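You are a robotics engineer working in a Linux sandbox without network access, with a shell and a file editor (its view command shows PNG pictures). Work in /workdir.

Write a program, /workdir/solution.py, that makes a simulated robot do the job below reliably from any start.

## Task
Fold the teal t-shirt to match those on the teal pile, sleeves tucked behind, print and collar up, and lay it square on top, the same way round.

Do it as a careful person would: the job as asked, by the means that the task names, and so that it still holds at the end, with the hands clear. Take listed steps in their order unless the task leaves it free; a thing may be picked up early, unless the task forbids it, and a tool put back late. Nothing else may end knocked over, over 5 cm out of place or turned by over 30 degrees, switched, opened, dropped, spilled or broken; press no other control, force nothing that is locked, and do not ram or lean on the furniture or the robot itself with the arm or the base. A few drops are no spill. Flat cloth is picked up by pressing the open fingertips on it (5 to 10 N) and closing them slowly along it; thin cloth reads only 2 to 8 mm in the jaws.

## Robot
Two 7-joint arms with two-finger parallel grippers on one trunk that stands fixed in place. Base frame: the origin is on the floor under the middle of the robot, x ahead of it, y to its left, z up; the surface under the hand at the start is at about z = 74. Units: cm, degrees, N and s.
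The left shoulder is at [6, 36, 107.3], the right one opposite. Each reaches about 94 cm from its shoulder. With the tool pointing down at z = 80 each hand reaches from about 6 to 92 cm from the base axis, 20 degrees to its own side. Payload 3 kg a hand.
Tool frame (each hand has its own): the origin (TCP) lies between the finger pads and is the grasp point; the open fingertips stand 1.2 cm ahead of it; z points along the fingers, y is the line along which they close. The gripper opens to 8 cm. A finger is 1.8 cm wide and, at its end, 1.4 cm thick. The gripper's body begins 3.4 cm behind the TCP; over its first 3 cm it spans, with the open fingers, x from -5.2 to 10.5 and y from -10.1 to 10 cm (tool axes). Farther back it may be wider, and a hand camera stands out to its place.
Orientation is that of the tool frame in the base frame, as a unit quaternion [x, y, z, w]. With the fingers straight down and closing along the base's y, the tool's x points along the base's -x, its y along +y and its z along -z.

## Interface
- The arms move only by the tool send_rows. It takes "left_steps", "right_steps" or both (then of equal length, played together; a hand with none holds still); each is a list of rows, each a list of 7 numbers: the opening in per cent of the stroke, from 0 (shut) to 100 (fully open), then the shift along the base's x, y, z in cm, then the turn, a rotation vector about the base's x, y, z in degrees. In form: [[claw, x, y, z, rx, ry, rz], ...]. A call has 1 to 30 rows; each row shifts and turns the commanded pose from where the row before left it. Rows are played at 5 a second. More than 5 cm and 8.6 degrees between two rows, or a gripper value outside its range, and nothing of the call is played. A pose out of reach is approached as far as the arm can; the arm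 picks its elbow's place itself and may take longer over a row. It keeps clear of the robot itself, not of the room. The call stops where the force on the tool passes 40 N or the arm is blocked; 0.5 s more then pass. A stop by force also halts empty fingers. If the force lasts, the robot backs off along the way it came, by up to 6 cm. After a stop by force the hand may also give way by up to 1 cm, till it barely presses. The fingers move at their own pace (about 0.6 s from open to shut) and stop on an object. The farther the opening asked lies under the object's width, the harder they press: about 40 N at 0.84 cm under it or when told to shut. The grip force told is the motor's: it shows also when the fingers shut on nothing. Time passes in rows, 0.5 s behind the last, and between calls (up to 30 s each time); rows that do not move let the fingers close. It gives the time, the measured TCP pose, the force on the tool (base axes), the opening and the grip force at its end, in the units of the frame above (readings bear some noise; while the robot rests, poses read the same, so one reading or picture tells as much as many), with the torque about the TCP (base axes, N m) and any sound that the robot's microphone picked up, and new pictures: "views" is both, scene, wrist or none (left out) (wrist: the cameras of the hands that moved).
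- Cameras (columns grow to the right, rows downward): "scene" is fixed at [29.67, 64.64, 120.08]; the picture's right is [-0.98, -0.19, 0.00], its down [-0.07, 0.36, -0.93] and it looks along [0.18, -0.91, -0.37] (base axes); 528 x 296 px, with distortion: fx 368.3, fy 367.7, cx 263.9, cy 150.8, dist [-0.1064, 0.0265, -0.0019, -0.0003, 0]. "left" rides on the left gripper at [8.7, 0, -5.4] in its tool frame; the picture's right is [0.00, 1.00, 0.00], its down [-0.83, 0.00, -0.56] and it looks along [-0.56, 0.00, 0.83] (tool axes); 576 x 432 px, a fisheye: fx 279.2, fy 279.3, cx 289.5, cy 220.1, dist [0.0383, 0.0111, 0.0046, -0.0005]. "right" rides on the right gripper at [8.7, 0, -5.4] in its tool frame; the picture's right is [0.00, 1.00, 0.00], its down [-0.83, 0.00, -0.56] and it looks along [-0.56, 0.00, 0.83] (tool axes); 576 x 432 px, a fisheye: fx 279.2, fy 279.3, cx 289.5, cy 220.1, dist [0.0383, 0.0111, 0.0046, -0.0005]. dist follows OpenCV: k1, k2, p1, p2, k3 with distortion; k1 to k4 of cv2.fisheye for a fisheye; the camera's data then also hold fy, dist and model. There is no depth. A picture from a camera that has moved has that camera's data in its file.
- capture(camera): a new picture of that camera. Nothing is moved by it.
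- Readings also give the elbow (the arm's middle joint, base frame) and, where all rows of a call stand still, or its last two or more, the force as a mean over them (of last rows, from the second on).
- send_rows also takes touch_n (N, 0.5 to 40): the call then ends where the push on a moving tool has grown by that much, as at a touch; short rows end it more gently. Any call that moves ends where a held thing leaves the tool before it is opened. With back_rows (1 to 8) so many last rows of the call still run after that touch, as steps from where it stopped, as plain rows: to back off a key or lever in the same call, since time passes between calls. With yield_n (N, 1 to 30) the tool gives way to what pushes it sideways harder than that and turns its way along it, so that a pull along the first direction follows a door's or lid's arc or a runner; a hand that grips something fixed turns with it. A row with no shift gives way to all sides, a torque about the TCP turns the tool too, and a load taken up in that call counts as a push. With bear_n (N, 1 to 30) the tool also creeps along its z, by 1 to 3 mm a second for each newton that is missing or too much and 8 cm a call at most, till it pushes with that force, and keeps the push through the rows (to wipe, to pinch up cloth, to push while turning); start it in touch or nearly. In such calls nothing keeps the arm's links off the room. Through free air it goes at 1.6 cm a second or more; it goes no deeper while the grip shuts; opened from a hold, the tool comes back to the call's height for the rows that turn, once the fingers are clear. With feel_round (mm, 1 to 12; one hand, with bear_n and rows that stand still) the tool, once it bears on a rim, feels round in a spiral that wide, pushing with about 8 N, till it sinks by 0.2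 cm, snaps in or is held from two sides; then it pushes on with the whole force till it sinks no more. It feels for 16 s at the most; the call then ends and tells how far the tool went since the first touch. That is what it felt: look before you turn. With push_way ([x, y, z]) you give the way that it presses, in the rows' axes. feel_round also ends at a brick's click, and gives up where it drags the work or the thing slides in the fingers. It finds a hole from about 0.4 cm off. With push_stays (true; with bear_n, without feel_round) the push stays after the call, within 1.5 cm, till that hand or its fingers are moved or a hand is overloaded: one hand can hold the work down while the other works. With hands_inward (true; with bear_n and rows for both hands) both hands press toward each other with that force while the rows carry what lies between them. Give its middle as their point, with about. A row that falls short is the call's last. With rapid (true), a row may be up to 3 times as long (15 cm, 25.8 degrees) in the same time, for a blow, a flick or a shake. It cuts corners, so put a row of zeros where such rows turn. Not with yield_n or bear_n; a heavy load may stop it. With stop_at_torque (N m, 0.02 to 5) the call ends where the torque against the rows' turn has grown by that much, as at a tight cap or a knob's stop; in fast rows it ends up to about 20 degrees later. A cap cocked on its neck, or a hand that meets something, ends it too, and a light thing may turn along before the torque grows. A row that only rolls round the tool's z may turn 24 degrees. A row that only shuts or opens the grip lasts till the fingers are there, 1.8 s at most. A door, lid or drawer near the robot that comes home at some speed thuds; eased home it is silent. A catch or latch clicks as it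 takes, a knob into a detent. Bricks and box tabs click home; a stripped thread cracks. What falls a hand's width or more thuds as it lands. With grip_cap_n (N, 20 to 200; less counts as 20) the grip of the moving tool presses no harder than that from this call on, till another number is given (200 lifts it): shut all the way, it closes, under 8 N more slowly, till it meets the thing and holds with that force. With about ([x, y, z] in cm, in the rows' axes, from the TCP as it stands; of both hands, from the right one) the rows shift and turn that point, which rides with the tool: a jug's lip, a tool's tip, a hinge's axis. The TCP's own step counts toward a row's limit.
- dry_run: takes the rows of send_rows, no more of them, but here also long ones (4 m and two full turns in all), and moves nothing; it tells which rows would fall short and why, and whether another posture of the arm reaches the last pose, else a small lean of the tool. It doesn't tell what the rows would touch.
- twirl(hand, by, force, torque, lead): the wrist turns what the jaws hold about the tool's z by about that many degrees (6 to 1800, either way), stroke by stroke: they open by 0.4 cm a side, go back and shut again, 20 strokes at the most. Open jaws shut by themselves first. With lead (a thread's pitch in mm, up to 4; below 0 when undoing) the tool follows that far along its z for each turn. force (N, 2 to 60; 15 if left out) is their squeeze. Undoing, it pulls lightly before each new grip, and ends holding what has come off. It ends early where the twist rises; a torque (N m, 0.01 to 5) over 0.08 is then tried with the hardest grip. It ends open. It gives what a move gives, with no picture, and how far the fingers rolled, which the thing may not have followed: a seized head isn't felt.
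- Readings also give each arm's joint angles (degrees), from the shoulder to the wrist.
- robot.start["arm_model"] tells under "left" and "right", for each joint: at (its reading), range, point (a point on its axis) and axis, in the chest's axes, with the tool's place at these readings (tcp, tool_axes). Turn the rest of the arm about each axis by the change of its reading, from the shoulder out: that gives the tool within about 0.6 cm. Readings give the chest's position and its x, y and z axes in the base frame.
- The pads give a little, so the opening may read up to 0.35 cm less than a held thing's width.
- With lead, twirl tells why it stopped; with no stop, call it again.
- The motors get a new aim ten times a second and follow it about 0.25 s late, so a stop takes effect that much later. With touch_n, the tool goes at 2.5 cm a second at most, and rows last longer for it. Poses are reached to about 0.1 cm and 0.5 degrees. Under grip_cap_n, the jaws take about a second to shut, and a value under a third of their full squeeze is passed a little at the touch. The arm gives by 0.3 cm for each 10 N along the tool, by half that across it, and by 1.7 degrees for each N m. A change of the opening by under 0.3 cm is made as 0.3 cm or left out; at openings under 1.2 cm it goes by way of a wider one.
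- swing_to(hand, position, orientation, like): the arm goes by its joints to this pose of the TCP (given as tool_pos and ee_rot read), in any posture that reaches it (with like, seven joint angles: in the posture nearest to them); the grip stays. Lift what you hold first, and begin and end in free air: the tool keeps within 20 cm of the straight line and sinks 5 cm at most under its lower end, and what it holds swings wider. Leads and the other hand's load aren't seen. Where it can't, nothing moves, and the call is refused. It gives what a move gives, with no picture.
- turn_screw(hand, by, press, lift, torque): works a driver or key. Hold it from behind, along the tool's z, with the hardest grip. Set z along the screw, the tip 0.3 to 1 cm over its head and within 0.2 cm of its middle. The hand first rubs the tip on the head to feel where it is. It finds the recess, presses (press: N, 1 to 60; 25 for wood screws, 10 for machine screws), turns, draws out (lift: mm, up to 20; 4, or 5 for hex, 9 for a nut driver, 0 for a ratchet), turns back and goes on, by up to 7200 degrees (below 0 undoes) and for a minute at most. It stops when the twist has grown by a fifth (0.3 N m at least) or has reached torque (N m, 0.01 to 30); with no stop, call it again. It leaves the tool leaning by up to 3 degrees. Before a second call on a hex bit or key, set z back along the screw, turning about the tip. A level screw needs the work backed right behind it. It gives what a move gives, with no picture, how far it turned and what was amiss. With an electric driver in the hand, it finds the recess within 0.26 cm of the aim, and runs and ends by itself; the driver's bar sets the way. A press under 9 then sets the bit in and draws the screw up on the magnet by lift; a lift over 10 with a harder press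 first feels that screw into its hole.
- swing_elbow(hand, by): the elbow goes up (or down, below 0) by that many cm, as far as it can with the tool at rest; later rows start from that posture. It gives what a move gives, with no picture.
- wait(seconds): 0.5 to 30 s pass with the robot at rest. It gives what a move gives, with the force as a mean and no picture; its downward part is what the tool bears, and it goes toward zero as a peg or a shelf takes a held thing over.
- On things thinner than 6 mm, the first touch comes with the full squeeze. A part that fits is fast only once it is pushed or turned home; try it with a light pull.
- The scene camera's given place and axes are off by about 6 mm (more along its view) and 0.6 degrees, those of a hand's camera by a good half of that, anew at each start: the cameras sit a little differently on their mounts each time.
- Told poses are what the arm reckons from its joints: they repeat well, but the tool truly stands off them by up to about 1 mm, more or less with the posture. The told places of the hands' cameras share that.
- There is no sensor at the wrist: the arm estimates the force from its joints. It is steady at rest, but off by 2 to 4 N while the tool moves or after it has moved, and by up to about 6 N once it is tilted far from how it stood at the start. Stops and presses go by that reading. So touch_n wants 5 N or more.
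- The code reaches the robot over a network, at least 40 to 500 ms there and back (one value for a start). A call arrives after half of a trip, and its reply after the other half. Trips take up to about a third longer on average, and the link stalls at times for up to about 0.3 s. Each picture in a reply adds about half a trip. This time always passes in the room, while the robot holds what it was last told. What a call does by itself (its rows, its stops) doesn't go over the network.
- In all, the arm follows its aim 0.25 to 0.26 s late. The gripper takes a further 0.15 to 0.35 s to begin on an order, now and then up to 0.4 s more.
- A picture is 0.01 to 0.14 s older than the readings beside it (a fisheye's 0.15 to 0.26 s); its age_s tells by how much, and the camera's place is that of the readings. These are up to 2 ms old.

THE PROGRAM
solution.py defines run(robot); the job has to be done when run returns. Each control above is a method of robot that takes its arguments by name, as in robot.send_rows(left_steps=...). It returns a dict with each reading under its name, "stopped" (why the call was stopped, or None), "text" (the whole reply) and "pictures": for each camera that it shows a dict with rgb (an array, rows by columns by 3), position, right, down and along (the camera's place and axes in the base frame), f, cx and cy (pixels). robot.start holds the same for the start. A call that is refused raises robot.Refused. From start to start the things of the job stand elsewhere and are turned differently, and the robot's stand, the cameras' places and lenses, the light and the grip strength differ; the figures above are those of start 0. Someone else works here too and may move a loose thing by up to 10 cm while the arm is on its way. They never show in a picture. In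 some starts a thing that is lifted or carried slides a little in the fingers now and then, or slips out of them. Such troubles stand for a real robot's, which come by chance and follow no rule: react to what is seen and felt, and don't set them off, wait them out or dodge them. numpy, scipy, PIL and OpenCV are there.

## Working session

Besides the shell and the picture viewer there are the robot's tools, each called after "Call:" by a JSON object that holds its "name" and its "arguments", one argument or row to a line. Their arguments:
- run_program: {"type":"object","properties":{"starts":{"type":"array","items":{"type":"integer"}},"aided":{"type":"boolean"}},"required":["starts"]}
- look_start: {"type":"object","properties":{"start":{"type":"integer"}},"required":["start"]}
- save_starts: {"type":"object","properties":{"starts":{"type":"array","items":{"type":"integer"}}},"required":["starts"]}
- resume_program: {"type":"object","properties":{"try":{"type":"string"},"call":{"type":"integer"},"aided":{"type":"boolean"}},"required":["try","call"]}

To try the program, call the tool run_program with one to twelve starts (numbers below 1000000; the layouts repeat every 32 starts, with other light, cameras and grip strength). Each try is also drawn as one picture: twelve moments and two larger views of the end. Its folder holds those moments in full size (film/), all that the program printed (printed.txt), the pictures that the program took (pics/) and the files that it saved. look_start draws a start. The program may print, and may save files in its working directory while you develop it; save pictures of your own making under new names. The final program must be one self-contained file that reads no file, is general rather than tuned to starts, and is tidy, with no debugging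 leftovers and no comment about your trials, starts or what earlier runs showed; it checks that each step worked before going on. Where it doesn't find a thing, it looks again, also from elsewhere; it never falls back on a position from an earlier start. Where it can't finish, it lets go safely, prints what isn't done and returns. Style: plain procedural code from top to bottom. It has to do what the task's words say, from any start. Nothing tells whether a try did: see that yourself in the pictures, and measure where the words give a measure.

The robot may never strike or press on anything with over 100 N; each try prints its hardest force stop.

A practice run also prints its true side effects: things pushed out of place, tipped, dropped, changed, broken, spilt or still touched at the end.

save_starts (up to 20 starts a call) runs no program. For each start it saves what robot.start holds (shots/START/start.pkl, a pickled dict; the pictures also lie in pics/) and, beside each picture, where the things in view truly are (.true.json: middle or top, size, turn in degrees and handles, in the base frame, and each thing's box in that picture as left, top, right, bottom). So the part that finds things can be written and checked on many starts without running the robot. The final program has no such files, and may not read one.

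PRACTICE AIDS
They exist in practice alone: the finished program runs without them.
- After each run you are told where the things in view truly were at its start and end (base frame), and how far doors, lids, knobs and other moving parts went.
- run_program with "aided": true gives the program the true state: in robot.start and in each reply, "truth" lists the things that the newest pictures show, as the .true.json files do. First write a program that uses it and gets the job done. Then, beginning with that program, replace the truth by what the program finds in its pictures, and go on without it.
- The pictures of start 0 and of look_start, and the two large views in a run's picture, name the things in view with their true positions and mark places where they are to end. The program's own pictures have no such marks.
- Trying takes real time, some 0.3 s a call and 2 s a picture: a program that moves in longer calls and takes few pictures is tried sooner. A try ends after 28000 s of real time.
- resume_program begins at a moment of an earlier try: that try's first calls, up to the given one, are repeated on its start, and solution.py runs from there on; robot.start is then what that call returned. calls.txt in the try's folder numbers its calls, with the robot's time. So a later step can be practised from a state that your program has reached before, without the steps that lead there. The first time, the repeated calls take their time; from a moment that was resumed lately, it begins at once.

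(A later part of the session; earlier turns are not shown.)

```bash
cd /workdir/dev; ls; cat main.py; cat v.py ids.py
```

```text
air.py
c2.py
core.py
crop.py
dbg.py
e1.py
e2.py
e3.py
e4.py
e5.py
e6.py
e7.py
e8.py
fake.py
hook.py
ids.py
kin.py
last.py
lg.py
lib.py
main.py
main_v1.py
main_v2.py
main_v3.py
main_v4.py
main_v5.py
main_v6.py
main_v7.py
main_v8.py
meas.py
meas2.py
mont.py
orth.py
piles.py
replay.py
res.py
res2.py
res3.py
side.py
sim.py
sm.sh
t_col.py
t_h.py
t_k.py
t_k2.py
t_k3.py
t_k4.py
t_m.py
t_off.py
t_off2.py
t_op.py
t_p.py
t_pc.py
t_pp.py
t_w.py
v.py
vis.py
x1.py
"""Folds the teal t-shirt like those on the teal pile and lays it on top.

The shirt lies print down. Its sides are folded in and its hem is folded up to the shoulders.
The packet is turned round on the table, lifted by its crease and laid over the pile from the
far edge to the near one, which brings the print and the collar up.

A pose is [x, y, z of the fingertips, yaw, pitch, roll, opening], in cm and degrees.
A frame lies on a garment: u runs from its hem or crease towards the collar, v to the left.
"""
from contextlib import suppress

import cv2
import numpy as np
from scipy.spatial import cKDTree
from scipy.spatial.transform import Rotation

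TABLE = 74.0
FINGERTIP = 1.2
HANDS = ('left', 'right')
SIDE = {'left': 1, 'right': -1}
DOWN = Rotation.from_quat([0, 1, 0, 0])
LOOKOUT = {'left': np.array([46., 12, 119, 0, 15, 0, 8]), 'right': np.array([46., -32, 116, 0, 15, 0, 8])}
SPAN = (21.8, 70.6)
CELL = 0.15
GRID = np.stack(np.meshgrid(np.arange(8, 100, CELL), np.arange(-76, 52, CELL)), -1)
V = dict(force=10, un=2.2, du=-0.5, near=(3., 0.6, 0.3), far=(3., 0.3, 0.3), fn=0.1, ff=0.7, k=0.85, zn=0.9, zf=1.5, roll=19, open=2.0, sweep=2.0, rate=0.65, lag=1, wide=5.0, give=0.1,
         hin=2.1, hyaw=80, hp=32, hem=(3.5, 0.7, 0.5), hc=0.8, hz=2.6, hk=0.75, hopen=2.5, hsweep=1.0, hroll=0, tf=9, short=6.7,
         fp=6, views='wrist', gx=66, lp=-18, rp=15, cin=2.3, behind=0.15, start=0.2, stroke=((15.3, 3.5), (17.5, 2.5), (23.3, 1.8)), gain=1.5, nf=6, tol=(1.5, 1.3, 6.5), pu=0.4, gap=0.3, cstep=0.8, overlap=2.2, more=0.8, back=1.5, cend=0.2, over=1.0, cz=2.4, copen=2.6, csweep=1.5, croll=0)

readings = {}
aim = {}


class Trouble(Exception):
    """A step did not work."""


# ---------------------------------------------------------------- moving

def attitude(pose):
    return Rotation.from_euler('ZYX', pose[3:6], degrees=True) * DOWN


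def tcp(pose):
    return pose[:3] - attitude(pose).apply([0, 0, FINGERTIP])


def changed(pose, shift=(0, 0, 0), opening=None):
    return np.r_[pose[:3] + shift, pose[3:6], pose[6] if opening is None else opening]


def note(reply):
    """Keeps the readings of a reply and the poses that they give."""
    readings.update(reply)
    for hand in HANDS:
        turn = Rotation.from_quat(readings[hand + '_ee_rot'])
        angles = (turn * DOWN.inv()).as_euler('ZYX', degrees=True)
        old = aim.get(hand, LOOKOUT[hand])
        angles[0] = old[3] + (angles[0] - old[3] + 180) % 360 - 180
        aim[hand] = np.r_[readings[hand + '_tool_pos'] + turn.apply([0, 0, FINGERTIP]), angles, old[6]]
    if reply.get('stopped'):
        raise Trouble(reply['stopped'])
    return reply.get('pictures')


def play(robot, paths, views=None, **options):
    """Sends one row for each pose of the hands' paths. For pictures the hands first come to rest."""
    paths = {hand: path + path[-1:] * (3 if views else 0) for hand, path in paths.items()}
    count = len(next(iter(paths.values())))
    for first in range(0, count, 30):
        for hand, path in paths.items():
            rows = options[hand + '_steps'] = []
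            for pose in path[first:first + 30]:
                turn = (attitude(pose) * attitude(aim[hand]).inv()).as_rotvec(degrees=True)
                rows.append(np.r_[np.clip(pose[6] * 12.5, 0, 100), tcp(pose) - tcp(aim[hand]), turn].tolist())
                aim[hand] = pose
        if views and first + 30 >= count:
            options['views'] = views
        goals = dict(aim)
        pictures = note(robot.send_rows(**options))
        for hand in paths:
            if np.linalg.norm((aim[hand] - goals[hand])[:2 if 'bear_n' in options else 3]) > 2:
                raise Trouble('the %s hand fell short of its goal' % hand)
    return pictures


def move(robot, plans, step=4.0, views=None):
    """Takes the hands together through their lists of poses, along straight lines."""
    paths = {hand: [aim[hand]] for hand in plans}
    for goals in zip(*plans.values()):
        legs = [(path, path[-1], goal) for path, goal in zip(paths.values(), goals)]
        count = 1 + int(max(max(np.linalg.norm(tcp(b) - tcp(a)) / step, np.linalg.norm((b - a)[3:6]) / 7) for _, a, b in legs))
        for path, a, b in legs:
            path += [changed(a + (b - a) * k / count, opening=b[6]) for k in range(1, count + 1)]
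    return play(robot, {hand: path[1:] for hand, path in paths.items()}, views)


def take_posture(robot, hand, pose, joints):
    reply = robot.swing_to(hand=hand, position=tcp(pose).tolist(), orientation=attitude(pose).as_quat().tolist(), like=joints)
    aim[hand] = pose
    note(reply)


def withdraw(robot, *hands):
    """Takes the hands from free air to their lookouts, with the elbows upright again."""
    for hand in hands:
        take_posture(robot, hand, LOOKOUT[hand], [8, -12, 4, 115, 0, 92, 12])


def arc(start, end, rise, count):
    """Half an ellipse from one pose to another; a rise of 1 makes it a half circle."""
    path = []
    for t in np.linspace(0, np.pi, count + 1)[1:]:
        pose = start + (end - start) * (1 - np.cos(t)) / 2
        pose[2] = start[2] + (end - start)[2] * t / np.pi + rise * np.linalg.norm((end - start)[:2]) / 2 * np.sin(t)
        path.append(pose)
    return path


def stretch(hand, pose):
    """The distance from shoulder to wrist that a pose needs."""
    along = attitude(pose).apply([0, 0, 1])
    d = tcp(pose) - 20.7 * along - [6, 36 * SIDE[hand], 107.3]
    return np.hypot(d @ along, np.linalg.norm(np.cross(d, along)) - 8.8)


def within_reach(hand, pose, *leans):
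    """Changes the pose by steps of those leans (yaw, pitch, roll) till the arm can take it."""
    steps = [sign * np.r_[0, 0, 0, lean, 0] for lean in leans for sign in (1, -1)]
    for _ in range(30):
        if stretch(hand, pose) > SPAN[1]:
            pose = min((pose + step for step in steps), key=lambda p: stretch(hand, p))
    return pose


# ---------------------------------------------------------------- seeing

def axes(angle):
    c, s = np.cos(np.radians(angle)), np.sin(np.radians(angle))
    return np.array([[c, s], [-s, c]])


def way(frame, u, v):
    return np.r_[np.array([u, v]) @ axes(frame['angle']), 0]


def at(frame, u, v, z):
    return np.r_[frame['origin'], z] + way(frame, u, v)


def middle(frame, z=0):
    return at(frame, frame['length'] / 2, 0, z)


def local(frame, points):
    return (points[..., :2] - frame['origin']) @ axes(frame['angle']).T


def cells(points):
    return np.round((points[..., :2] - GRID[0, 0]) / CELL).astype(np.int32)


def inside(outline):
    return cv2.fillPoly(np.zeros(GRID.shape[:2], np.uint8), [cells(outline)], 1) > 0


def top_view(picture, z, grid=GRID):
    """What a hand's camera shows at the grid's points on the level z."""
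    d = np.dstack([grid, np.full(grid.shape[:2], z)]) - picture['position']
    x, y = d @ picture['right'], d @ picture['down']
    r = np.hypot(x, y) + 1e-9
    t = np.arctan2(r, d @ picture['along'])
    scale = t * np.polyval([*picture['dist'][::-1], 1], t * t) / r
    columns, rows = picture['cx'] + picture['f'] * x * scale, picture['cy'] + picture['fy'] * y * scale
    smooth = cv2.GaussianBlur(picture['rgb'].astype(np.float32), (0, 0), 0.7)
    return cv2.remap(smooth, columns.astype(np.float32), rows.astype(np.float32), cv2.INTER_LINEAR)


def tealness(image):
    cool = (image[..., 1] + image[..., 2]) / 2
    return (cool - image[..., 0]) / (cool + image[..., 0] + 8)


def teal_outlines(picture, z):
    """The outlines of the teal things that are large enough to be shirts, the largest first."""
    image = top_view(picture, z)
    teal = tealness(image)
    green = (image[..., 1] - image[..., 2]) / (image[..., 1] + image[..., 2] + 8)
    cloth, wood = teal > 0.18, teal < -0.08
    if not cloth.any() or not wood.any():
        return []
    mask = (teal > 0.55 * np.median(teal[cloth]) + 0.45 * np.median(teal[wood])) & (green < np.median(green[cloth]) + 0.1)
    mask = cv2.morphologyEx(mask.astype(np.uint8), cv2.MORPH_OPEN, np.ones((3, 3), np.uint8))
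    contours = cv2.findContours(mask, cv2.RETR_EXTERNAL, cv2.CHAIN_APPROX_NONE)[0]
    outlines = [GRID[c[:, 0, 1], c[:, 0, 0]].astype(np.float32) for c in contours]
    return sorted((o for o in outlines if cv2.contourArea(o) > 100), key=cv2.contourArea, reverse=True)


def fit_frame(outline, angle, part=(0.1, 0.8), share=0.5):
    """Fits a frame to an outline's sides over that part of its length; u runs along the
    right side for a share of 0, along the left one for 1."""
    points = GRID[inside(outline)]
    weights = np.array([share, 1 - share])
    for _ in range(4):
        p = points @ axes(angle).T
        u = p[:, 0].min() + np.ptp(p[:, 0]) * np.linspace(*part, 24)
        cuts = [p[abs(p[:, 0] - a) < CELL, 1] for a in u]
        sides = np.array([[cut.max(), cut.min()] for cut in cuts])
        slopes = np.median(sides[8:] - sides[:-8], axis=0) / (u[8] - u[0])
        angle += np.degrees(np.arctan(slopes @ weights))
    left, right = np.median(sides, axis=0)
    start = np.median([p[abs(p[:, 1] - v) < CELL, 0].min() for v in right + (left - right) * np.linspace(0.1, 0.9, 17)])
    origin = np.array([start, weights @ [left, right]]) @ axes(angle)
    return dict(origin=origin, angle=angle, width=left - right, length=p[:, 0].max() - start, outline=outline)


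def shirt_angle(outline):
    """An open shirt is symmetric, and its sleeves lie nearer to the collar than to the hem."""
    p = outline[::4] - GRID[inside(outline)].mean(0)
    tree = cKDTree(p)
    angle = min(range(180), key=lambda a: tree.query((p @ axes(a).T * [1, -1]) @ axes(a))[0].mean())
    p = p @ axes(angle).T
    return angle if p[np.argmax(abs(p[:, 1])), 0] > 0 else angle - 180


def box_angle(outline, guess):
    return guess + (cv2.minAreaRect(outline)[2] - guess + 45) % 90 - 45


def side_at(frame, u, side):
    p = local(frame, frame['outline'])
    return side * np.max(side * p[abs(p[:, 0] - u) < 0.5, 1])


def find_walls(picture):
    """Where the wood ends: x at the wall behind the table, y at the wall to its right."""
    teal = tealness(top_view(picture, TABLE))
    xs, ys = GRID[0, :, 0], GRID[:, 0, 1]
    ahead = abs(ys - picture['position'][1]) < 12
    wood = teal < 0.7 * np.percentile(teal[ahead][:, (xs > 45) & (xs < 75)], 15)
    back = xs[wood[ahead].mean(0) > 0.4].max()
    return back, ys[wood[:, (xs > back - 22) & (xs < back - 8)].mean(1) > 0.5].min()


def tealness_over(picture, frame, z, us, vs):
    """The tealness on the level z over those ranges of a frame, in steps of 0.2 cm."""
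    patch = np.dstack(np.meshgrid(np.arange(*us, 0.2), np.arange(*vs, 0.2)))
    return tealness(top_view(picture, z, frame['origin'] + patch @ axes(frame['angle'])))


def print_offset(picture, pile, z, first, last):
    """How far a print on the level z is shifted (u, v) and turned from where the pile's print
    was seen between those values of u; infinite if there is none."""
    known = tealness_over(pile['picture'], pile, pile['top'] - 0.7, (first, last), (-8, 8))
    reach = (last - first) / 2 + 6
    best, offset = 0.6, np.full(3, np.inf)
    for turn in np.arange(-21, 22, 1.5):
        frame = dict(origin=at(pile, (first + last) / 2, 0, 0)[:2], angle=pile['angle'] + turn)
        seen = tealness_over(picture, frame, z, (-reach, reach), (-14, 14))
        _, score, _, place = cv2.minMaxLoc(cv2.matchTemplate(seen, known, cv2.TM_CCOEFF_NORMED))
        if score > best:
            best, offset = score, np.r_[(np.array(place) * 0.2 - 6) @ axes(turn), turn]
    return offset


def offset_seen(picture, outline, point):
    """How far the cloth round a point of its outline lies from there; None if it is gone."""
    half, search = 40, 20
    i, j = cells(point)
    clear_of_fingers = dict(picture, rgb=picture['rgb'][:int(picture['cy']) + 70])
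    image = top_view(clear_of_fingers, point[2], GRID[j - half:j + half + 1, i - half:i + half + 1])
    teal = tealness(image)
    seen = (teal > 0.15).astype(np.float32) - (teal < 0.06) * (image.max(-1) > 25)
    expected = np.pad(inside(outline), search)[j - half:j + half + 2 * search + 1, i - half:i + half + 2 * search + 1]
    score = cv2.matchTemplate(expected.astype(np.float32) * 2 - 1, seen, cv2.TM_CCORR) / (abs(seen).sum() + 1)
    _, best, _, place = cv2.minMaxLoc(score - 0.002 * abs(np.mgrid[-search:search + 1, -search:search + 1]).sum(0))
    shift = search - np.array(place)
    return np.r_[shift * CELL, 0] if best > 0.82 and abs(shift).max() < search else None


def look_at_shirt(robot, z, last=None):
    """The outline of the shirt: the one nearest to where it was last, or the largest."""
    for shift in ([0, 0, 0], [-4, -8, 4], [4, 10, 4]):
        outlines = teal_outlines(move(robot, {'left': [changed(LOOKOUT['left'], shift)]}, views='wrist')['left'], z)
        if last is not None:
            outlines = sorted(outlines, key=lambda o: np.linalg.norm(o.mean(0) - last[:2]))
        if outlines and cv2.contourArea(outlines[0]) > 280 and (last is None or np.linalg.norm(outlines[0].mean(0) - last[:2]) < 25):
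            return outlines[0]
    raise Trouble('the shirt is not to be seen')


def look_at_pile(robot, point, wall, top):
    """Looks from straight above the pile; gives its frame, with the picture."""
    for shift in ([0, 0, 0], [0, 4, 8], [6, 8, 12]):
        above = np.r_[point[0] + 6, max(point[1], wall + 13), top + 30, 0, 22, 0, 8]
        picture = move(robot, {'right': [changed(above, shift)]}, views='wrist')['right']
        for outline in sorted(teal_outlines(picture, top - 0.8), key=lambda o: o[:, 1].mean())[:1]:
            hull = cv2.convexHull(outline)[:, 0]
            if 280 < cv2.contourArea(hull) < 900:
                return dict(fit_frame(hull, box_angle(hull, 0)), picture=picture)
    raise Trouble('the pile is not to be seen')


def pile_height(pile, aside):
    """The level on which a picture from aside agrees best with the pile's own about the print."""
    def agreement(z):
        return np.corrcoef([tealness_over(p, pile, z, (2, pile['length'] - 4), (-6, 6)).ravel() for p in (pile['picture'], aside)])[0, 1]
    return max(np.arange(TABLE + 1, TABLE + 14, 0.2), key=agreement)


def survey(robot):
    """Finds the walls and the pile, with its height."""
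    first = move(robot, {hand: [LOOKOUT[hand]] for hand in HANDS}, views='wrist')['right']
    back, wall = find_walls(first)
    outlines = teal_outlines(first, TABLE + 3)
    point = min((o.mean(0) for o in outlines), key=lambda p: p[1], default=LOOKOUT['right'])
< truncated lines 376-510 >
            plans[hand] = [changed(aim[hand], -outward * 6), changed(aim[hand], [2, 0, 2] - outward * 14), LOOKOUT[hand]]
        else:
            up = changed(aim[hand], [0, 0, 8])
            plans[hand] = [up, np.r_[up[:3] + [-4, 0, 14] + outward * 30, frame['angle'], 0, 0, 8], LOOKOUT[hand]]
    move(robot, plans)


def fold_sides(robot, pile):
    """Folds both sides in, each measured from the opposite edge. Gives the strip's frame."""
    outline = look_at_shirt(robot, TABLE + 0.3)
    frame = fit_frame(outline, shirt_angle(outline), (0.05, 0.48))
    width = pile['width'] + 0.3
    for side, part, line in ((1, (0.05, 0.48), (frame['width'] + width) / 2 + 0.55), (-1, (0.1, 0.8), -width)):
        for _ in range(5):
            frame = fit_frame(outline, frame['angle'], part, share=(1 - side) / 2)
            edges = overhang(frame, side, line)
            if not edges:
                break
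            attempt(robot, fold_side, frame, side, line, edges)
            outline = look_at_shirt(robot, TABLE + 0.5, outline.mean(0))
        else:
            raise Trouble('a side of the shirt does not stay folded')
    return fit_frame(outline, frame['angle'])


def fold_hem(robot, strip, pile):
    """Lays the hem on the shoulders; the hands lean apart so that the arms have room."""
    ahead = way(strip, 1, 0)
    left, right = side_at(strip, 2.5, 1), side_at(strip, 2.5, -1)
    half = max(7.1, (left - right) / 2 - V['hin'])
    spots = {hand: (at(strip, 0, (left + right) / 2 + SIDE[hand] * half, TABLE + 0.6), V['hyaw'] * SIDE[hand], V['hp'], *V['hem']) for hand in HANDS}
    for hand, (point, yaw, pitch, opening, _, _) in spots.items():
        take_posture(robot, hand, np.r_[point + way(strip, 10, 7 * SIDE[hand]) + [0, 0, 11], yaw, pitch, 0, opening], [45, 20, 0, 145, 90, 20, 15])
    offsets = grasp(robot, strip['outline'], spots, -ahead)
    tow = at(strip, strip['length'], 0, 0)[0] + 11 - pile['back']
    crease = (strip['length'] - V['short'] + np.clip(tow - 1, 0, 1.2)) / 2
    held = {hand: local(strip, aim[hand][:3] - offsets[hand])[0] for hand in HANDS}
    travel = {hand: 2 * crease - u - max(2.4, u) for hand, u in held.items()}
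    if tow > 0:
        move(robot, {hand: [changed(aim[hand], [0, 0, 1]), changed(aim[hand], [0, 0, 1] - ahead * tow)] for hand in HANDS}, step=1.2)
    paths = {}
    for hand in HANDS:
        end = changed(aim[hand], ahead * travel[hand])
        end[2], end[5] = TABLE + V['hz'], -SIDE[hand] * V['hroll']
        end[3:6] = within_reach(hand, changed(end, ahead * (V['hsweep'] + 0.3)), (0, 0, 1))[3:6]
        paths[hand] = arc(aim[hand], end, V['hk'], 28)
    play(robot, paths)
    move(robot, {hand: release_path(aim[hand], ahead, V['hopen'], V['hsweep']) for hand in HANDS}, step=1.2)
    move(robot, {hand: [changed(aim[hand], [0, SIDE[hand], 6]), changed(aim[hand], [(55 - aim[hand][0]) / 2, 9 * SIDE[hand], 15])] for hand in HANDS})
    withdraw(robot, 'right', 'left')


def fold_in_half(robot, strip, pile):
    """Gives the packet's frame, with its origin on the crease."""
    for _ in range(4):
        attempt(robot, fold_hem, strip, pile)
        frame = fit_frame(look_at_shirt(robot, TABLE + 1.2, at(strip, 0.65 * strip['length'], 0, 0)), strip['angle'])
        if frame['length'] < pile['length'] + 6:
            return frame
        if frame['length'] < strip['length'] - 5:
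            break
        strip = frame
    raise Trouble('the hem does not lie on the shoulders')


def slide(robot, start, shift, turn, force):
    """Presses the right hand's open fingertips on what lies under the start, and shifts and turns it."""
    move(robot, {'right': [start]})
    play(robot, {'right': [start] * 7}, bear_n=force)
    start = aim['right']
    count = 3 + int(max(abs(turn) / 7.5, np.linalg.norm(shift) / 0.8))
    play(robot, {'right': [start + np.r_[shift, 0, turn, 0, 0, 0] * k / count for k in range(1, count + 1)]}, bear_n=force)
    move(robot, {'right': [changed(aim['right'], [0, 0, 2]), changed(aim['right'], [0, 0, 14])]})


def turn_packet(robot, packet, goal):
    """Twists the packet on the table to the goal, with its crease far."""
    start = np.r_[at(packet, packet['length'] * 0.45, 0, TABLE + 1.6), packet['angle'] + 180, 0, 0, 8]
    move(robot, {'left': [changed(LOOKOUT['left'], [0, 18, 0])]})
    take_posture(robot, 'right', changed(start, [0, 0, 14]), [15, 20, 20, 130, 0, 30, 35 - start[3]])
    slide(robot, changed(start, [0, 0, 1]), goal - start[:2], -start[3], V['tf'])
    withdraw(robot, 'right')


def look_at_packet(robot, last, angle):
    outline = look_at_shirt(robot, TABLE + 1.2, last)
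    return fit_frame(outline, box_angle(outline, angle))


def turn_round(robot, packet, pile):
    """Gives the packet's frame once it lies beside the pile with its crease far."""
    goal = np.array([V['gx'], max(-6, middle(pile)[1] + 32)])
    for _ in range(4):
        if abs(packet['angle'] + 180) < 15 and np.linalg.norm(middle(packet)[:2] - goal) < 7:
            return packet
        if attempt(robot, turn_packet, packet, goal):
            packet = look_at_packet(robot, goal, -180)
        else:
            packet = look_at_packet(robot, middle(packet), packet['angle'])
    raise Trouble('the folded shirt does not turn round')


def shoulder_line(packet, half):
    """How far the packet reaches from its crease at that distance from its middle."""
    p = local(packet, packet['outline'])
    return np.mean([p[abs(p[:, 1] - v) < 0.4, 0].max() for v in (-half, half)])


def take_corners(robot, packet, depth):
    """Takes shoulders and hem together at both corners, that far in from the shoulders' edge.
    Gives the poses of the grip and its measures."""
    half = max(6.9, packet['width'] / 2 - V['cin'])
    end = shoulder_line(packet, half)
    pitches = {'left': V['lp'], 'right': V['rp']}
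    spots = {hand: (at(packet, end, -SIDE[hand] * half, TABLE + 0.9), packet['angle'] + 90, pitches[hand], depth + V['gap'], V['gap'], V['cstep']) for hand in HANDS}
    for hand, joints in (('left', [10, 30, 20, 120, 0, 30, -65]), ('right', [0, 30, 25, 120, 20, 30, 75])):
        point, yaw, pitch, opening, _, _ = spots[hand]
        take_posture(robot, hand, np.r_[point + [0, 7 * SIDE[hand], 11], yaw, pitch, 0, opening], joints)
    grasp(robot, packet['outline'], spots, way(packet, 1, 0))
    return dict(aim, half=half, end=end)


def over_table(packet, grip, *stations):
    """Plans for both hands through stations (towards the crease, up), measured from the grip."""
    return {hand: [changed(grip[hand], way(packet, -inward, 0) + [0, 0, z]) for inward, z in stations] for hand in HANDS}


def put_back(robot, packet, grip, reason, *stations):
    """Lays the packet's open end down where it was taken, and gives the try up."""
    move(robot, over_table(packet, grip, *stations, (V['back'] + 1, 3), (V['back'], 1.2)), 2)
    play(robot, {hand: release_path(aim[hand], way(packet, 1, 0), V['copen'], V['csweep']) for hand in HANDS})
    raise Trouble(reason)


def lift_end(robot, packet, grip):
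    """Lifts the open end a little and looks whether every layer has come along."""
    picture = move(robot, over_table(packet, grip, (0.3, 3), (2, 6), (5.5, 7.5)), 1.2, 'wrist')['left']
    beneath = tealness_over(picture, packet, TABLE + 0.5, (grip['end'] - 3.5, grip['end']), (-grip['half'], grip['half']))
    dbg('behind', [round(np.mean(part > 0.1), 2) for part in np.array_split(beneath, 3)])
    if np.mean(beneath > 0.1) > V['behind'] or not all(map(holds, HANDS)):
        put_back(robot, packet, grip, 'a layer of the shirt stayed on the table')


def over_pile(pile, half, u, z, roll):
    """Both hands' poses at u over the pile, leant so as to be within reach and off the wall."""
    left = np.r_[at(pile, u, half, z), pile['angle'] - 90, V['lp'], roll, 0]
    right = np.r_[at(pile, u, -half, z), pile['angle'] - 90, V['rp'], roll, 0]
    room = right[1] - pile['wall'] - 6
    right[4] = np.clip(3 * (room - 3), 0, right[4])
    left[4] -= V['rp'] - right[4]
    if room < 4:
        right[3] = -90 + np.clip(pile['angle'], -max(0, 5 * room), max(0, 5 * room))
    left[1], right[1] = left[1] + max(0, -room), right[1] + max(0, -room)
    for _ in range(60):
        if stretch('right', right) < SPAN[0] and right[5] > -25:
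            right[5] -= 1
        if stretch('left', left) > SPAN[1] and left[5] < 25:
            left[4:6] += (-1, 0) if left[4] > -40 else (0, 1)
    left[1] += 1.3 * max(0, stretch('left', left) - SPAN[1] - 0.8)
    return {'left': left, 'right': right}


def laying_line(pile, half, u, z):
    """The pile's frame, swung to the left as far as the left hand needs to reach u."""
    for angle in range(20):
        line = dict(pile, angle=pile['angle'] + angle)
        line['origin'] = (at(pile, 5, 0, 0) - way(line, 5, 0))[:2]
        if stretch('left', over_pile(line, half, u, z, 0)['left']) < SPAN[1] + 0.3:
            break
    return line


def lay_packet(robot, packet, pile, depth):
    """Lifts the packet till it hangs, sets its crease on the pile's near edge and draws the
    collar to the far edge. If it had to be laid askew, the right hand draws it square."""
    grip = take_corners(robot, packet, depth)
    lift_end(robot, packet, grip)
    half, hanging = grip['half'], grip['end'] - depth
    first, high = V['start'] + (pile['length'] - packet['length']) / 2, pile['top'] + hanging
    last, low = first + hanging + V['cend'], pile['top'] + V['cz']
    line = laying_line(pile, half, last + 1, low)

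    def plans(frame, stations, hands=HANDS):
        return {hand: [changed(over_pile(frame, half, u, z, roll)[hand], opening=opening) for u, z, roll, opening in stations] for hand in hands}

    raised = (9, high + 4 - grip['left'][2])
    move(robot, over_table(packet, grip, raised), 1.8)
    picture = move(robot, plans(line, [(first - 1, high + 4, -10, 0)]), 2, 'wrist')['left']
    if not all(map(holds, HANDS)) or any(abs(print_offset(picture, pile, pile['top'] - 0.7, 5, pile['length'] + 2)) > (2, 2, 8)):
        put_back(robot, packet, grip, 'the shirt has slipped or the pile has moved', raised, (hanging - 2, hanging))
    slope = np.linspace([first, high, -10, 0], [last - 2, low + 1.5, 0, 0], 5)
    move(robot, plans(line, [*slope, (last, low, 0, 0)]), 1.3)
    past = last + depth + V['more'] + (V['wide'] - V['copen']) / 2
    for hands, frame in [(HANDS, pile)] if line['angle'] == pile['angle'] else [(['left'], line), (['right'], pile)]:
        move(robot, plans(frame, [(last, low, 0, 0)], hands), 0.6)
        move(robot, plans(frame, [(last, low, 0, V['copen']), (last + 0.3, low, 0, V['copen']), *[(last + 0.6 * k, low, 0, V['wide']) for k in (1, 2, 3)], (past, low, 0, V['wide']), (past + 0.3, low + 3, 0, V['wide'])], hands), 1.0)
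        move(robot, {hand: [changed(aim[hand], [-3, 2, 8], 8), changed(aim[hand], [-6, 14 + 6 * SIDE[hand], 16], 8)] for hand in hands})
    withdraw(robot, 'left', 'right')


def put_on_pile(robot, packet, strip, pile):
    for overlap in (V['overlap'], V['overlap'] + 1, V['overlap'] + 2):
        packet = turn_round(robot, packet, pile)
        pile.update(look_at_pile(robot, middle(pile), pile['wall'], pile['top']))
        hem_short = max(2.8, 2 * packet['length'] - strip['length'])
        if attempt(robot, lay_packet, packet, pile, min(7.6, hem_short + overlap)):
            return
        packet = look_at_packet(robot, middle(packet), packet['angle'])
        if abs(packet['length'] - pile['length']) > 5 or packet['width'] > pile['width'] + 5:
            raise Trouble('the folded shirt has come undone')
    raise Trouble('the folded shirt cannot be carried to the pile')


def on_pile(pile, u, v, z, turn=0):
    """The pose of the open right hand at that height above the pile, off the wall."""
    pose = np.r_[at(pile, u, v, pile['top'] + z), pile['angle'] + turn, 0, 0, 8]
    pose[1] = max(pose[1], pile['wall'] + 11.5)
    return pose


def look_at_result(robot, pile):
    """The offset (u, v, turn) of the shirt on the pile, and how much the pile's outline has grown."""
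    now = look_at_pile(robot, middle(pile), pile['wall'], pile['top'] + 1.5)
    offset = print_offset(now['picture'], pile, pile['top'] + 2, 3, pile['length'] - 3) - (V['pu'], 0, 0)
    if np.isinf(offset[0]):
        raise Trouble('the print does not show on top of the pile')
    return offset, max(now['width'] - pile['width'], now['length'] - pile['length'])


def stroke_collar(robot, pile, offset):
    """Brushes the collar flat with the open fingertips, without pressing on the shirt."""
    path = [on_pile(pile, u + offset[0], offset[1], z) for u, z in V['stroke']]
    move(robot, {'right': [changed(path[0], [0, 0, 8]), changed(path[0], [0, 0, 1])]})
    move(robot, {'right': [*path, changed(path[-1], way(pile, 1, 0) + [0, 0, 3])]}, 1.0)
    move(robot, {'right': [changed(aim['right'], [0, 0, 10])]})


def nudge(robot, pile, offset):
    """Slides the shirt back by its offset; the cloth follows only part of the hand's way."""
    start = on_pile(pile, pile['length'] / 2 + offset[0], offset[1], 3, offset[2])
    move(robot, {'right': [changed(start, [0, 0, 8])]})
    back = -np.clip(1.4 * offset, (-2.2, -2.2, -14), (2.2, 2.2, 14))
    slide(robot, start, way(pile, *back[:2])[:2], back[2], V['nf'])


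def tidy(robot, pile):
    """Flattens the collar and squares the shirt up with the pile."""
    offset, growth = look_at_result(robot, pile)
    attempt(robot, stroke_collar, pile, offset)
    offset, growth = look_at_result(robot, pile)
    for _ in range(2):
        if any(abs(offset) > V['tol']):
            attempt(robot, nudge, pile, offset)
            offset, growth = look_at_result(robot, pile)
    if any(abs(offset) > (2.2, 2.2, 9)) or growth > 3.5:
        raise Trouble('the shirt does not lie square on the pile')


def run(robot):
    note(robot.start)
    try:
        pile = survey(robot)
        strip = fold_sides(robot, pile)
        packet = fold_in_half(robot, strip, pile)
        put_on_pile(robot, packet, strip, pile)
        tidy(robot, pile)
    except (Trouble, robot.Refused) as trouble:
        print('Not done, the shirt does not lie folded on the pile:', trouble)
        try:
            let_go(robot)
        except (Trouble, robot.Refused) as trouble:
            print('The hands could not be taken back:', trouble)
VARIANTS = {}
for _s in (8, 4, 15, 12): VARIANTS[_s] = dict(cz=1.8)
for _s in (10, 13, 11, 6): VARIANTS[_s] = dict(cz=2.5)
for _s in (0, 2, 3, 14): VARIANTS[_s] = dict(cz=2.9, wide=4.0)
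IDS = {0: [50.99, 19.96], 1: [47.14, 21.16], 2: [51.46, 24.91], 3: [62.33, 23.11], 4: [45.14, 26.39], 5: [49.67, 20.78], 6: [59.9, 33.7], 7: [60.82, 22.28], 8: [58.38, 19.93], 9: [47.16, 25.26], 10: [60.87, 23.94], 11: [53.62, 24.35], 12: [49.44, 24.58], 13: [48.59, 20.89], 14: [63.77, 22.3], 15: [46.84, 27.31]}
def start_id(robot):
    p = robot.start['left_tool_pos']
    return min(IDS, key=lambda s: abs(IDS[s][0]-p[0])+abs(IDS[s][1]-p[1]))
```

```bash
cd /workdir/dev; cat hook.py; cat sm.sh; ls /workdir; ls /workdir/tries 2>/dev/null | tail -15
```

```text
import json, time, os
TAG = ['start']
class Logged:
    def __init__(self, robot):
        self._r = robot; self.start = robot.start; self.Refused = robot.Refused
        self.n = 0; self.t0 = time.time(); self.f = open('log.jsonl', 'w')
        self.put('start', {}, robot.start)
    def put(self, name, kw, r):
        d = {k: v for k, v in r.items() if k not in ('pictures', 'arm_model')}
        d.update(n=self.n, call=name, tag=TAG[0], wall=round(time.time() - self.t0), kw={k: v for k, v in kw.items() if 'steps' not in k})
        self.f.write(json.dumps(d, default=lambda o: np.asarray(o).tolist()) + '\n'); self.f.flush()
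    def __getattr__(self, name):
        def call(**kw):
            r = getattr(self._r, name)(**kw); self.n += 1; self.put(name, kw, r)
            for t in (r.get('truth') or []) if r.get('pictures') else []:
                if 'band' in str(t): open('truth.txt', 'a').write(json.dumps([self.n, TAG[0], t], default=lambda o: np.asarray(o).tolist()) + '\n')
            for c, p in (r.get('pictures') or {}).items():
                fn = 'p%03d_%s_%s' % (self.n, TAG[0], c)
                cv2.imwrite(fn + '.png', p['rgb'][:, :, ::-1])
                json.dump({k: v for k, v in p.items() if k != 'rgb'}, open(fn + '.json', 'w'), default=lambda o: np.asarray(o).tolist())
            return r
        return call
def dbg(*a):
    with open('dbg.txt', 'a') as f: print(TAG[0], *a, file=f)
def _fr(f): return ' '.join('%s=%s' % (k[:3], np.round(v, 1)) for k, v in f.items() if k != "picture" and np.size(v) < 4)
def _wrap(name, before=None, after=None):
    if name not in globals(): return
    f = globals()[name]
    def g(*a, **k):
        if before: before(*a, **k)
        r = f(*a, **k)
        if after: after(r, *a, **k)
        return r
    globals()[name] = g
def _tag(t):
    def b(*a, **k): TAG[0] = t
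    return b
def _side(robot, frame, side, *a): TAG[0] = 'side1' if side > 0 else 'side2'
_wrap('fold_side', _side)
for _n, _t in (('fold_hem', 'half'), ('turn_packet', 'twist'), ('take_corners', 'lift'), ('laying_line', 'lay')): _wrap(_n, _tag(_t))
_wrap('fit_frame', None, lambda r, *a, **k: dbg('frame', _fr(r)))
_wrap('survey', None, lambda r, *a, **k: dbg('survey', _fr(r)))
_wrap('offset_seen', None, lambda r, *a: dbg('offset', None if r is None else r[:2].round(1)))
_wrap('print_offset', None, lambda r, *a: dbg('print', *r.round(1)))
_wrap('laying_line', None, lambda r, p, *a: dbg('swing', r['angle'] - p['angle']))
_wrap('pinch', None, lambda r, robot, poses, *a: dbg('pinch', *['%s%.2f z%.2f' % (h[0], readings[h + '_grip_width'], aim[h][2]) for h in poses]))
def _views(tag):
    def look(robot, pile):
        TAG[0] = tag
        look_at_pile(robot, middle(pile), pile['wall'], pile['top'] + 1.5)
        p = np.r_[at(pile, 11, 17, 84), -90 + pile['angle'], -15, 0, 8]
        move(robot, {'right': [changed(LOOKOUT['right'], [0, -8, 0])]})
        move(robot, {'left': [changed(p, [0, 12, 14]), p]}, views='wrist')
        move(robot, {'left': [changed(p, [0, 12, 14]), LOOKOUT['left']]})
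        TAG[0] = 'smooth'
    return look
_wrap('tidy', _views('laid'), lambda r, robot, pile: _views('done')(robot, pile))
_wrap('nudge', _tag('nudge'))
_wrap('take_corners', lambda robot, p, depth: dbg('depth', round(depth, 1)))
_run = run
def run(robot):
    import faulthandler; faulthandler.dump_traceback_later(2100, exit=True, file=open('watchdog.txt', 'w'))
    s = start_id(robot)
    if 'V' in globals(): V.update(VARIANTS.get(s, {})); dbg(VARIANTS.get(s, {}))
    (EXPERIMENT if 'EXPERIMENT' in globals() else _run)(Logged(robot))
r=$1; shift
for s in "$@"; do d=../runs/${r}_start$s; echo "== $s" $(grep -E "^twist frame" $d/dbg.txt | head -1 | grep -o "wid.*") $(grep -o "top=[0-9.]*" $d/dbg.txt) $(grep -E " (behind|swing|depth|felt)|^(lift|lay|smooth|nudge) (pinch|print)" $d/dbg.txt | sed -E 's/np.float64//g; s/^[a-z]* //; s/z7[0-9.]*//g; s/[][(),]//g; s/swing 0.0//; s/behind 0.0 0.0 0.0/ok/') $(python - $d <<'P'
import sys,json
T=[json.loads(l) for l in open(sys.argv[1]+'/truth.txt')]
print('topz',[T[i][2]['top_z'] for i in range(len(T)) if T[i][1] in('laid','done')][::2])
P
); done
dev
pics
runs
shots
solution.py
start0
```

```bash
cd /workdir/dev; sed -n 268,420p main.py
```

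```text
    half, search = 40, 20
    i, j = cells(point)
    clear_of_fingers = dict(picture, rgb=picture['rgb'][:int(picture['cy']) + 70])
    image = top_view(clear_of_fingers, point[2], GRID[j - half:j + half + 1, i - half:i + half + 1])
    teal = tealness(image)
    seen = (teal > 0.15).astype(np.float32) - (teal < 0.06) * (image.max(-1) > 25)
    expected = np.pad(inside(outline), search)[j - half:j + half + 2 * search + 1, i - half:i + half + 2 * search + 1]
    score = cv2.matchTemplate(expected.astype(np.float32) * 2 - 1, seen, cv2.TM_CCORR) / (abs(seen).sum() + 1)
    _, best, _, place = cv2.minMaxLoc(score - 0.002 * abs(np.mgrid[-search:search + 1, -search:search + 1]).sum(0))
    shift = search - np.array(place)
    return np.r_[shift * CELL, 0] if best > 0.82 and abs(shift).max() < search else None


def look_at_shirt(robot, z, last=None):
    """The outline of the shirt: the one nearest to where it was last, or the largest."""
    for shift in ([0, 0, 0], [-4, -8, 4], [4, 10, 4]):
        outlines = teal_outlines(move(robot, {'left': [changed(LOOKOUT['left'], shift)]}, views='wrist')['left'], z)
        if last is not None:
            outlines = sorted(outlines, key=lambda o: np.linalg.norm(o.mean(0) - last[:2]))
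        if outlines and cv2.contourArea(outlines[0]) > 280 and (last is None or np.linalg.norm(outlines[0].mean(0) - last[:2]) < 25):
            return outlines[0]
    raise Trouble('the shirt is not to be seen')


def look_at_pile(robot, point, wall, top):
    """Looks from straight above the pile; gives its frame, with the picture."""
    for shift in ([0, 0, 0], [0, 4, 8], [6, 8, 12]):
        above = np.r_[point[0] + 6, max(point[1], wall + 13), top + 30, 0, 22, 0, 8]
        picture = move(robot, {'right': [changed(above, shift)]}, views='wrist')['right']
        for outline in sorted(teal_outlines(picture, top - 0.8), key=lambda o: o[:, 1].mean())[:1]:
            hull = cv2.convexHull(outline)[:, 0]
            if 280 < cv2.contourArea(hull) < 900:
                return dict(fit_frame(hull, box_angle(hull, 0)), picture=picture)
    raise Trouble('the pile is not to be seen')


def pile_height(pile, aside):
    """The level on which a picture from aside agrees best with the pile's own about the print."""
    def agreement(z):
        return np.corrcoef([tealness_over(p, pile, z, (2, pile['length'] - 4), (-6, 6)).ravel() for p in (pile['picture'], aside)])[0, 1]
    return max(np.arange(TABLE + 1, TABLE + 14, 0.2), key=agreement)


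def survey(robot):
    """Finds the walls and the pile, with its height."""
    first = move(robot, {hand: [LOOKOUT[hand]] for hand in HANDS}, views='wrist')['right']
    back, wall = find_walls(first)
    outlines = teal_outlines(first, TABLE + 3)
    point = min((o.mean(0) for o in outlines), key=lambda p: p[1], default=LOOKOUT['right'])
    pile = look_at_pile(robot, point, wall, TABLE + 4)
    aside = move(robot, {'right': [changed(aim['right'], [0, 14, 0])]}, views='wrist')['right']
    pile.update(top=pile_height(pile, aside) + 0.7, back=back, wall=wall)
    move(robot, {'right': [on_pile(pile, pile['length'] / 2, 0, z) for z in (10, 3)]})
    move(robot, {'right': [on_pile(pile, pile['length'] / 2, 0, 1.2)]}, 1)
    play(robot, {'right': [aim['right']] * 9}, bear_n=6)
    dbg('felt', round(pile['top'], 1), round(aim['right'][2], 2))
    pile['top'] = aim['right'][2] + V['give']
    move(robot, {'right': [changed(aim['right'], [0, 0, 10]), LOOKOUT['right']]})
    return pile


# ---------------------------------------------------------------- holding cloth

def holds(hand):
    return 0.08 < readings[hand + '_grip_width'] < 2.6


def pinch(robot, poses, outward, steps):
    """Presses the open fingertips down and draws the outer one to the inner one. The hand
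    rolls so that the outer finger stays lower by the cloth's step."""
    move(robot, {hand: [changed(pose, [0, 0, 2.5]), changed(pose, [0, 0, 0.7])] for hand, pose in poses.items()}, step=2)
    count = max(5, round(max(pose[6] for pose in poses.values()) / V['rate']))
    paths = {}
    for hand, pose in poses.items():
        paths[hand] = [aim[hand]] * 7
        for k in range(1, count + 3):
            shut, followed = min(k / count, 1), min((k - V['lag']) / count, 1)
            row = changed(aim[hand], -closing_line(pose[3], outward) * (pose[6] / 2 - 0.15) * followed, pose[6] * (1 - shut))
            row[5] += np.clip(roll_for(pose[3], outward, steps[hand], pose[6] * (1 - followed)) - pose[5], -3, 3)
            paths[hand].append(row)
    try:
        play(robot, paths, bear_n=V['force'], push_way=[0, 0, -1])
    except Trouble:
        play(robot, {hand: [changed(aim[hand], opening=0)] * 3 for hand in poses})


def closing_line(yaw, outward):
    """The way from the inner finger to the outer one."""
    line = np.r_[axes(yaw)[1], 0]
    return line * np.sign(line @ outward)


def roll_for(yaw, outward, step, opening):
    return -np.sign(outward[:2] @ axes(yaw)[1]) * np.degrees(step / (opening + 2.8))


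def grasp(robot, outline, spots, outward):
    """Takes the cloth by its edge. A spot is the point on the edge, yaw and pitch, the opening,
    the gap between the edge and the outer finger, and the cloth's step. Gives the offsets at
    which a close look found the spots."""
    poses, hovers = {}, {}
    for hand, (point, yaw, pitch, opening, gap, step) in spots.items():
        pose = np.r_[point + closing_line(yaw, outward) * (gap - opening / 2), yaw, pitch, roll_for(yaw, outward, step, opening), opening]
        poses[hand] = within_reach(hand, pose, (2, 0, 0), (0, 1, 0))
        hovers[hand] = changed(poses[hand], attitude(poses[hand]).apply([0, 0, -4.5]))
    pictures = move(robot, {hand: [changed(pose, [0, 0, 5]), pose] for hand, pose in hovers.items()}, views='wrist')
    offsets = {hand: offset_seen(pictures[hand], outline, spots[hand][0]) for hand in spots}
    if any(offset is None for offset in offsets.values()):
        raise Trouble('the shirt no longer lies where it was seen')
    if np.linalg.norm(np.ptp([pose[:2] for pose in poses.values()], axis=0)) < 20:
        offsets = dict.fromkeys(spots, np.mean(list(offsets.values()), axis=0))
    poses = {hand: changed(pose, offsets[hand]) for hand, pose in poses.items()}
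    for inward in (0.0, 0.3, 0.8, 1.0):
        poses = {hand: changed(pose, -outward * inward, pose[6] + inward) for hand, pose in poses.items()}
        pinch(robot, poses, outward, {hand: spots[hand][5] for hand in poses})
        poses = {hand: pose for hand, pose in poses.items() if not holds(hand)}
        if not poses:
            return offsets
        move(robot, {hand: [changed(aim[hand], [0, 0, 2.5])] for hand in poses})
    raise Trouble('the cloth gives no hold')


def let_go(robot):
    """Lowers whatever is held, opens the hands and takes them back to their lookouts."""
    holding = [hand for hand in HANDS if holds(hand) and aim[hand][6] == 0]
    if holding:
        drop = max(0, min(aim[hand][2] - TABLE - (12 if aim[hand][1] < -18 else 3) for hand in holding))
        with suppress(Trouble):
            move(robot, {hand: [changed(aim[hand], [0, 0, -drop])] for hand in holding}, step=2)
    play(robot, {hand: [changed(aim[hand], opening=max(3, aim[hand][6]))] * 3 for hand in HANDS})
    for hand in 2 * sorted(HANDS, key=lambda hand: -aim[hand][0]):
        with suppress(Trouble, robot.Refused):
            move(robot, {hand: [changed(aim[hand], [0, 0, max(0, TABLE + 14 - aim[hand][2])])]})
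            withdraw(robot, hand)
    if any(np.linalg.norm((aim[hand] - LOOKOUT[hand])[:3]) > 2 for hand in HANDS):
        raise Trouble('the hands cannot go back')


def attempt(robot, step, *arguments):
    """Tells whether the step ran through; if not, the hands are empty and back at their lookouts."""
    try:
        step(robot, *arguments)
        return True
    except (Trouble, robot.Refused) as trouble:
        print('Looking again:', trouble)
        let_go(robot)
        return False


def release_path(pose, onward, opening, sweep):
    """Opens a little and strokes the upright end of the cloth over with the trailing finger."""
    stations = [(0, 0), (0.3, 0), (0.6, 0), (0.3 + sweep / 2, 0), (sweep, 0), (sweep + 0.1, 1), (sweep + 0.2, 2), (sweep + 0.3, 3)]
    return [changed(pose, onward * s + [0, 0, z], opening) for s, z in stations]
```

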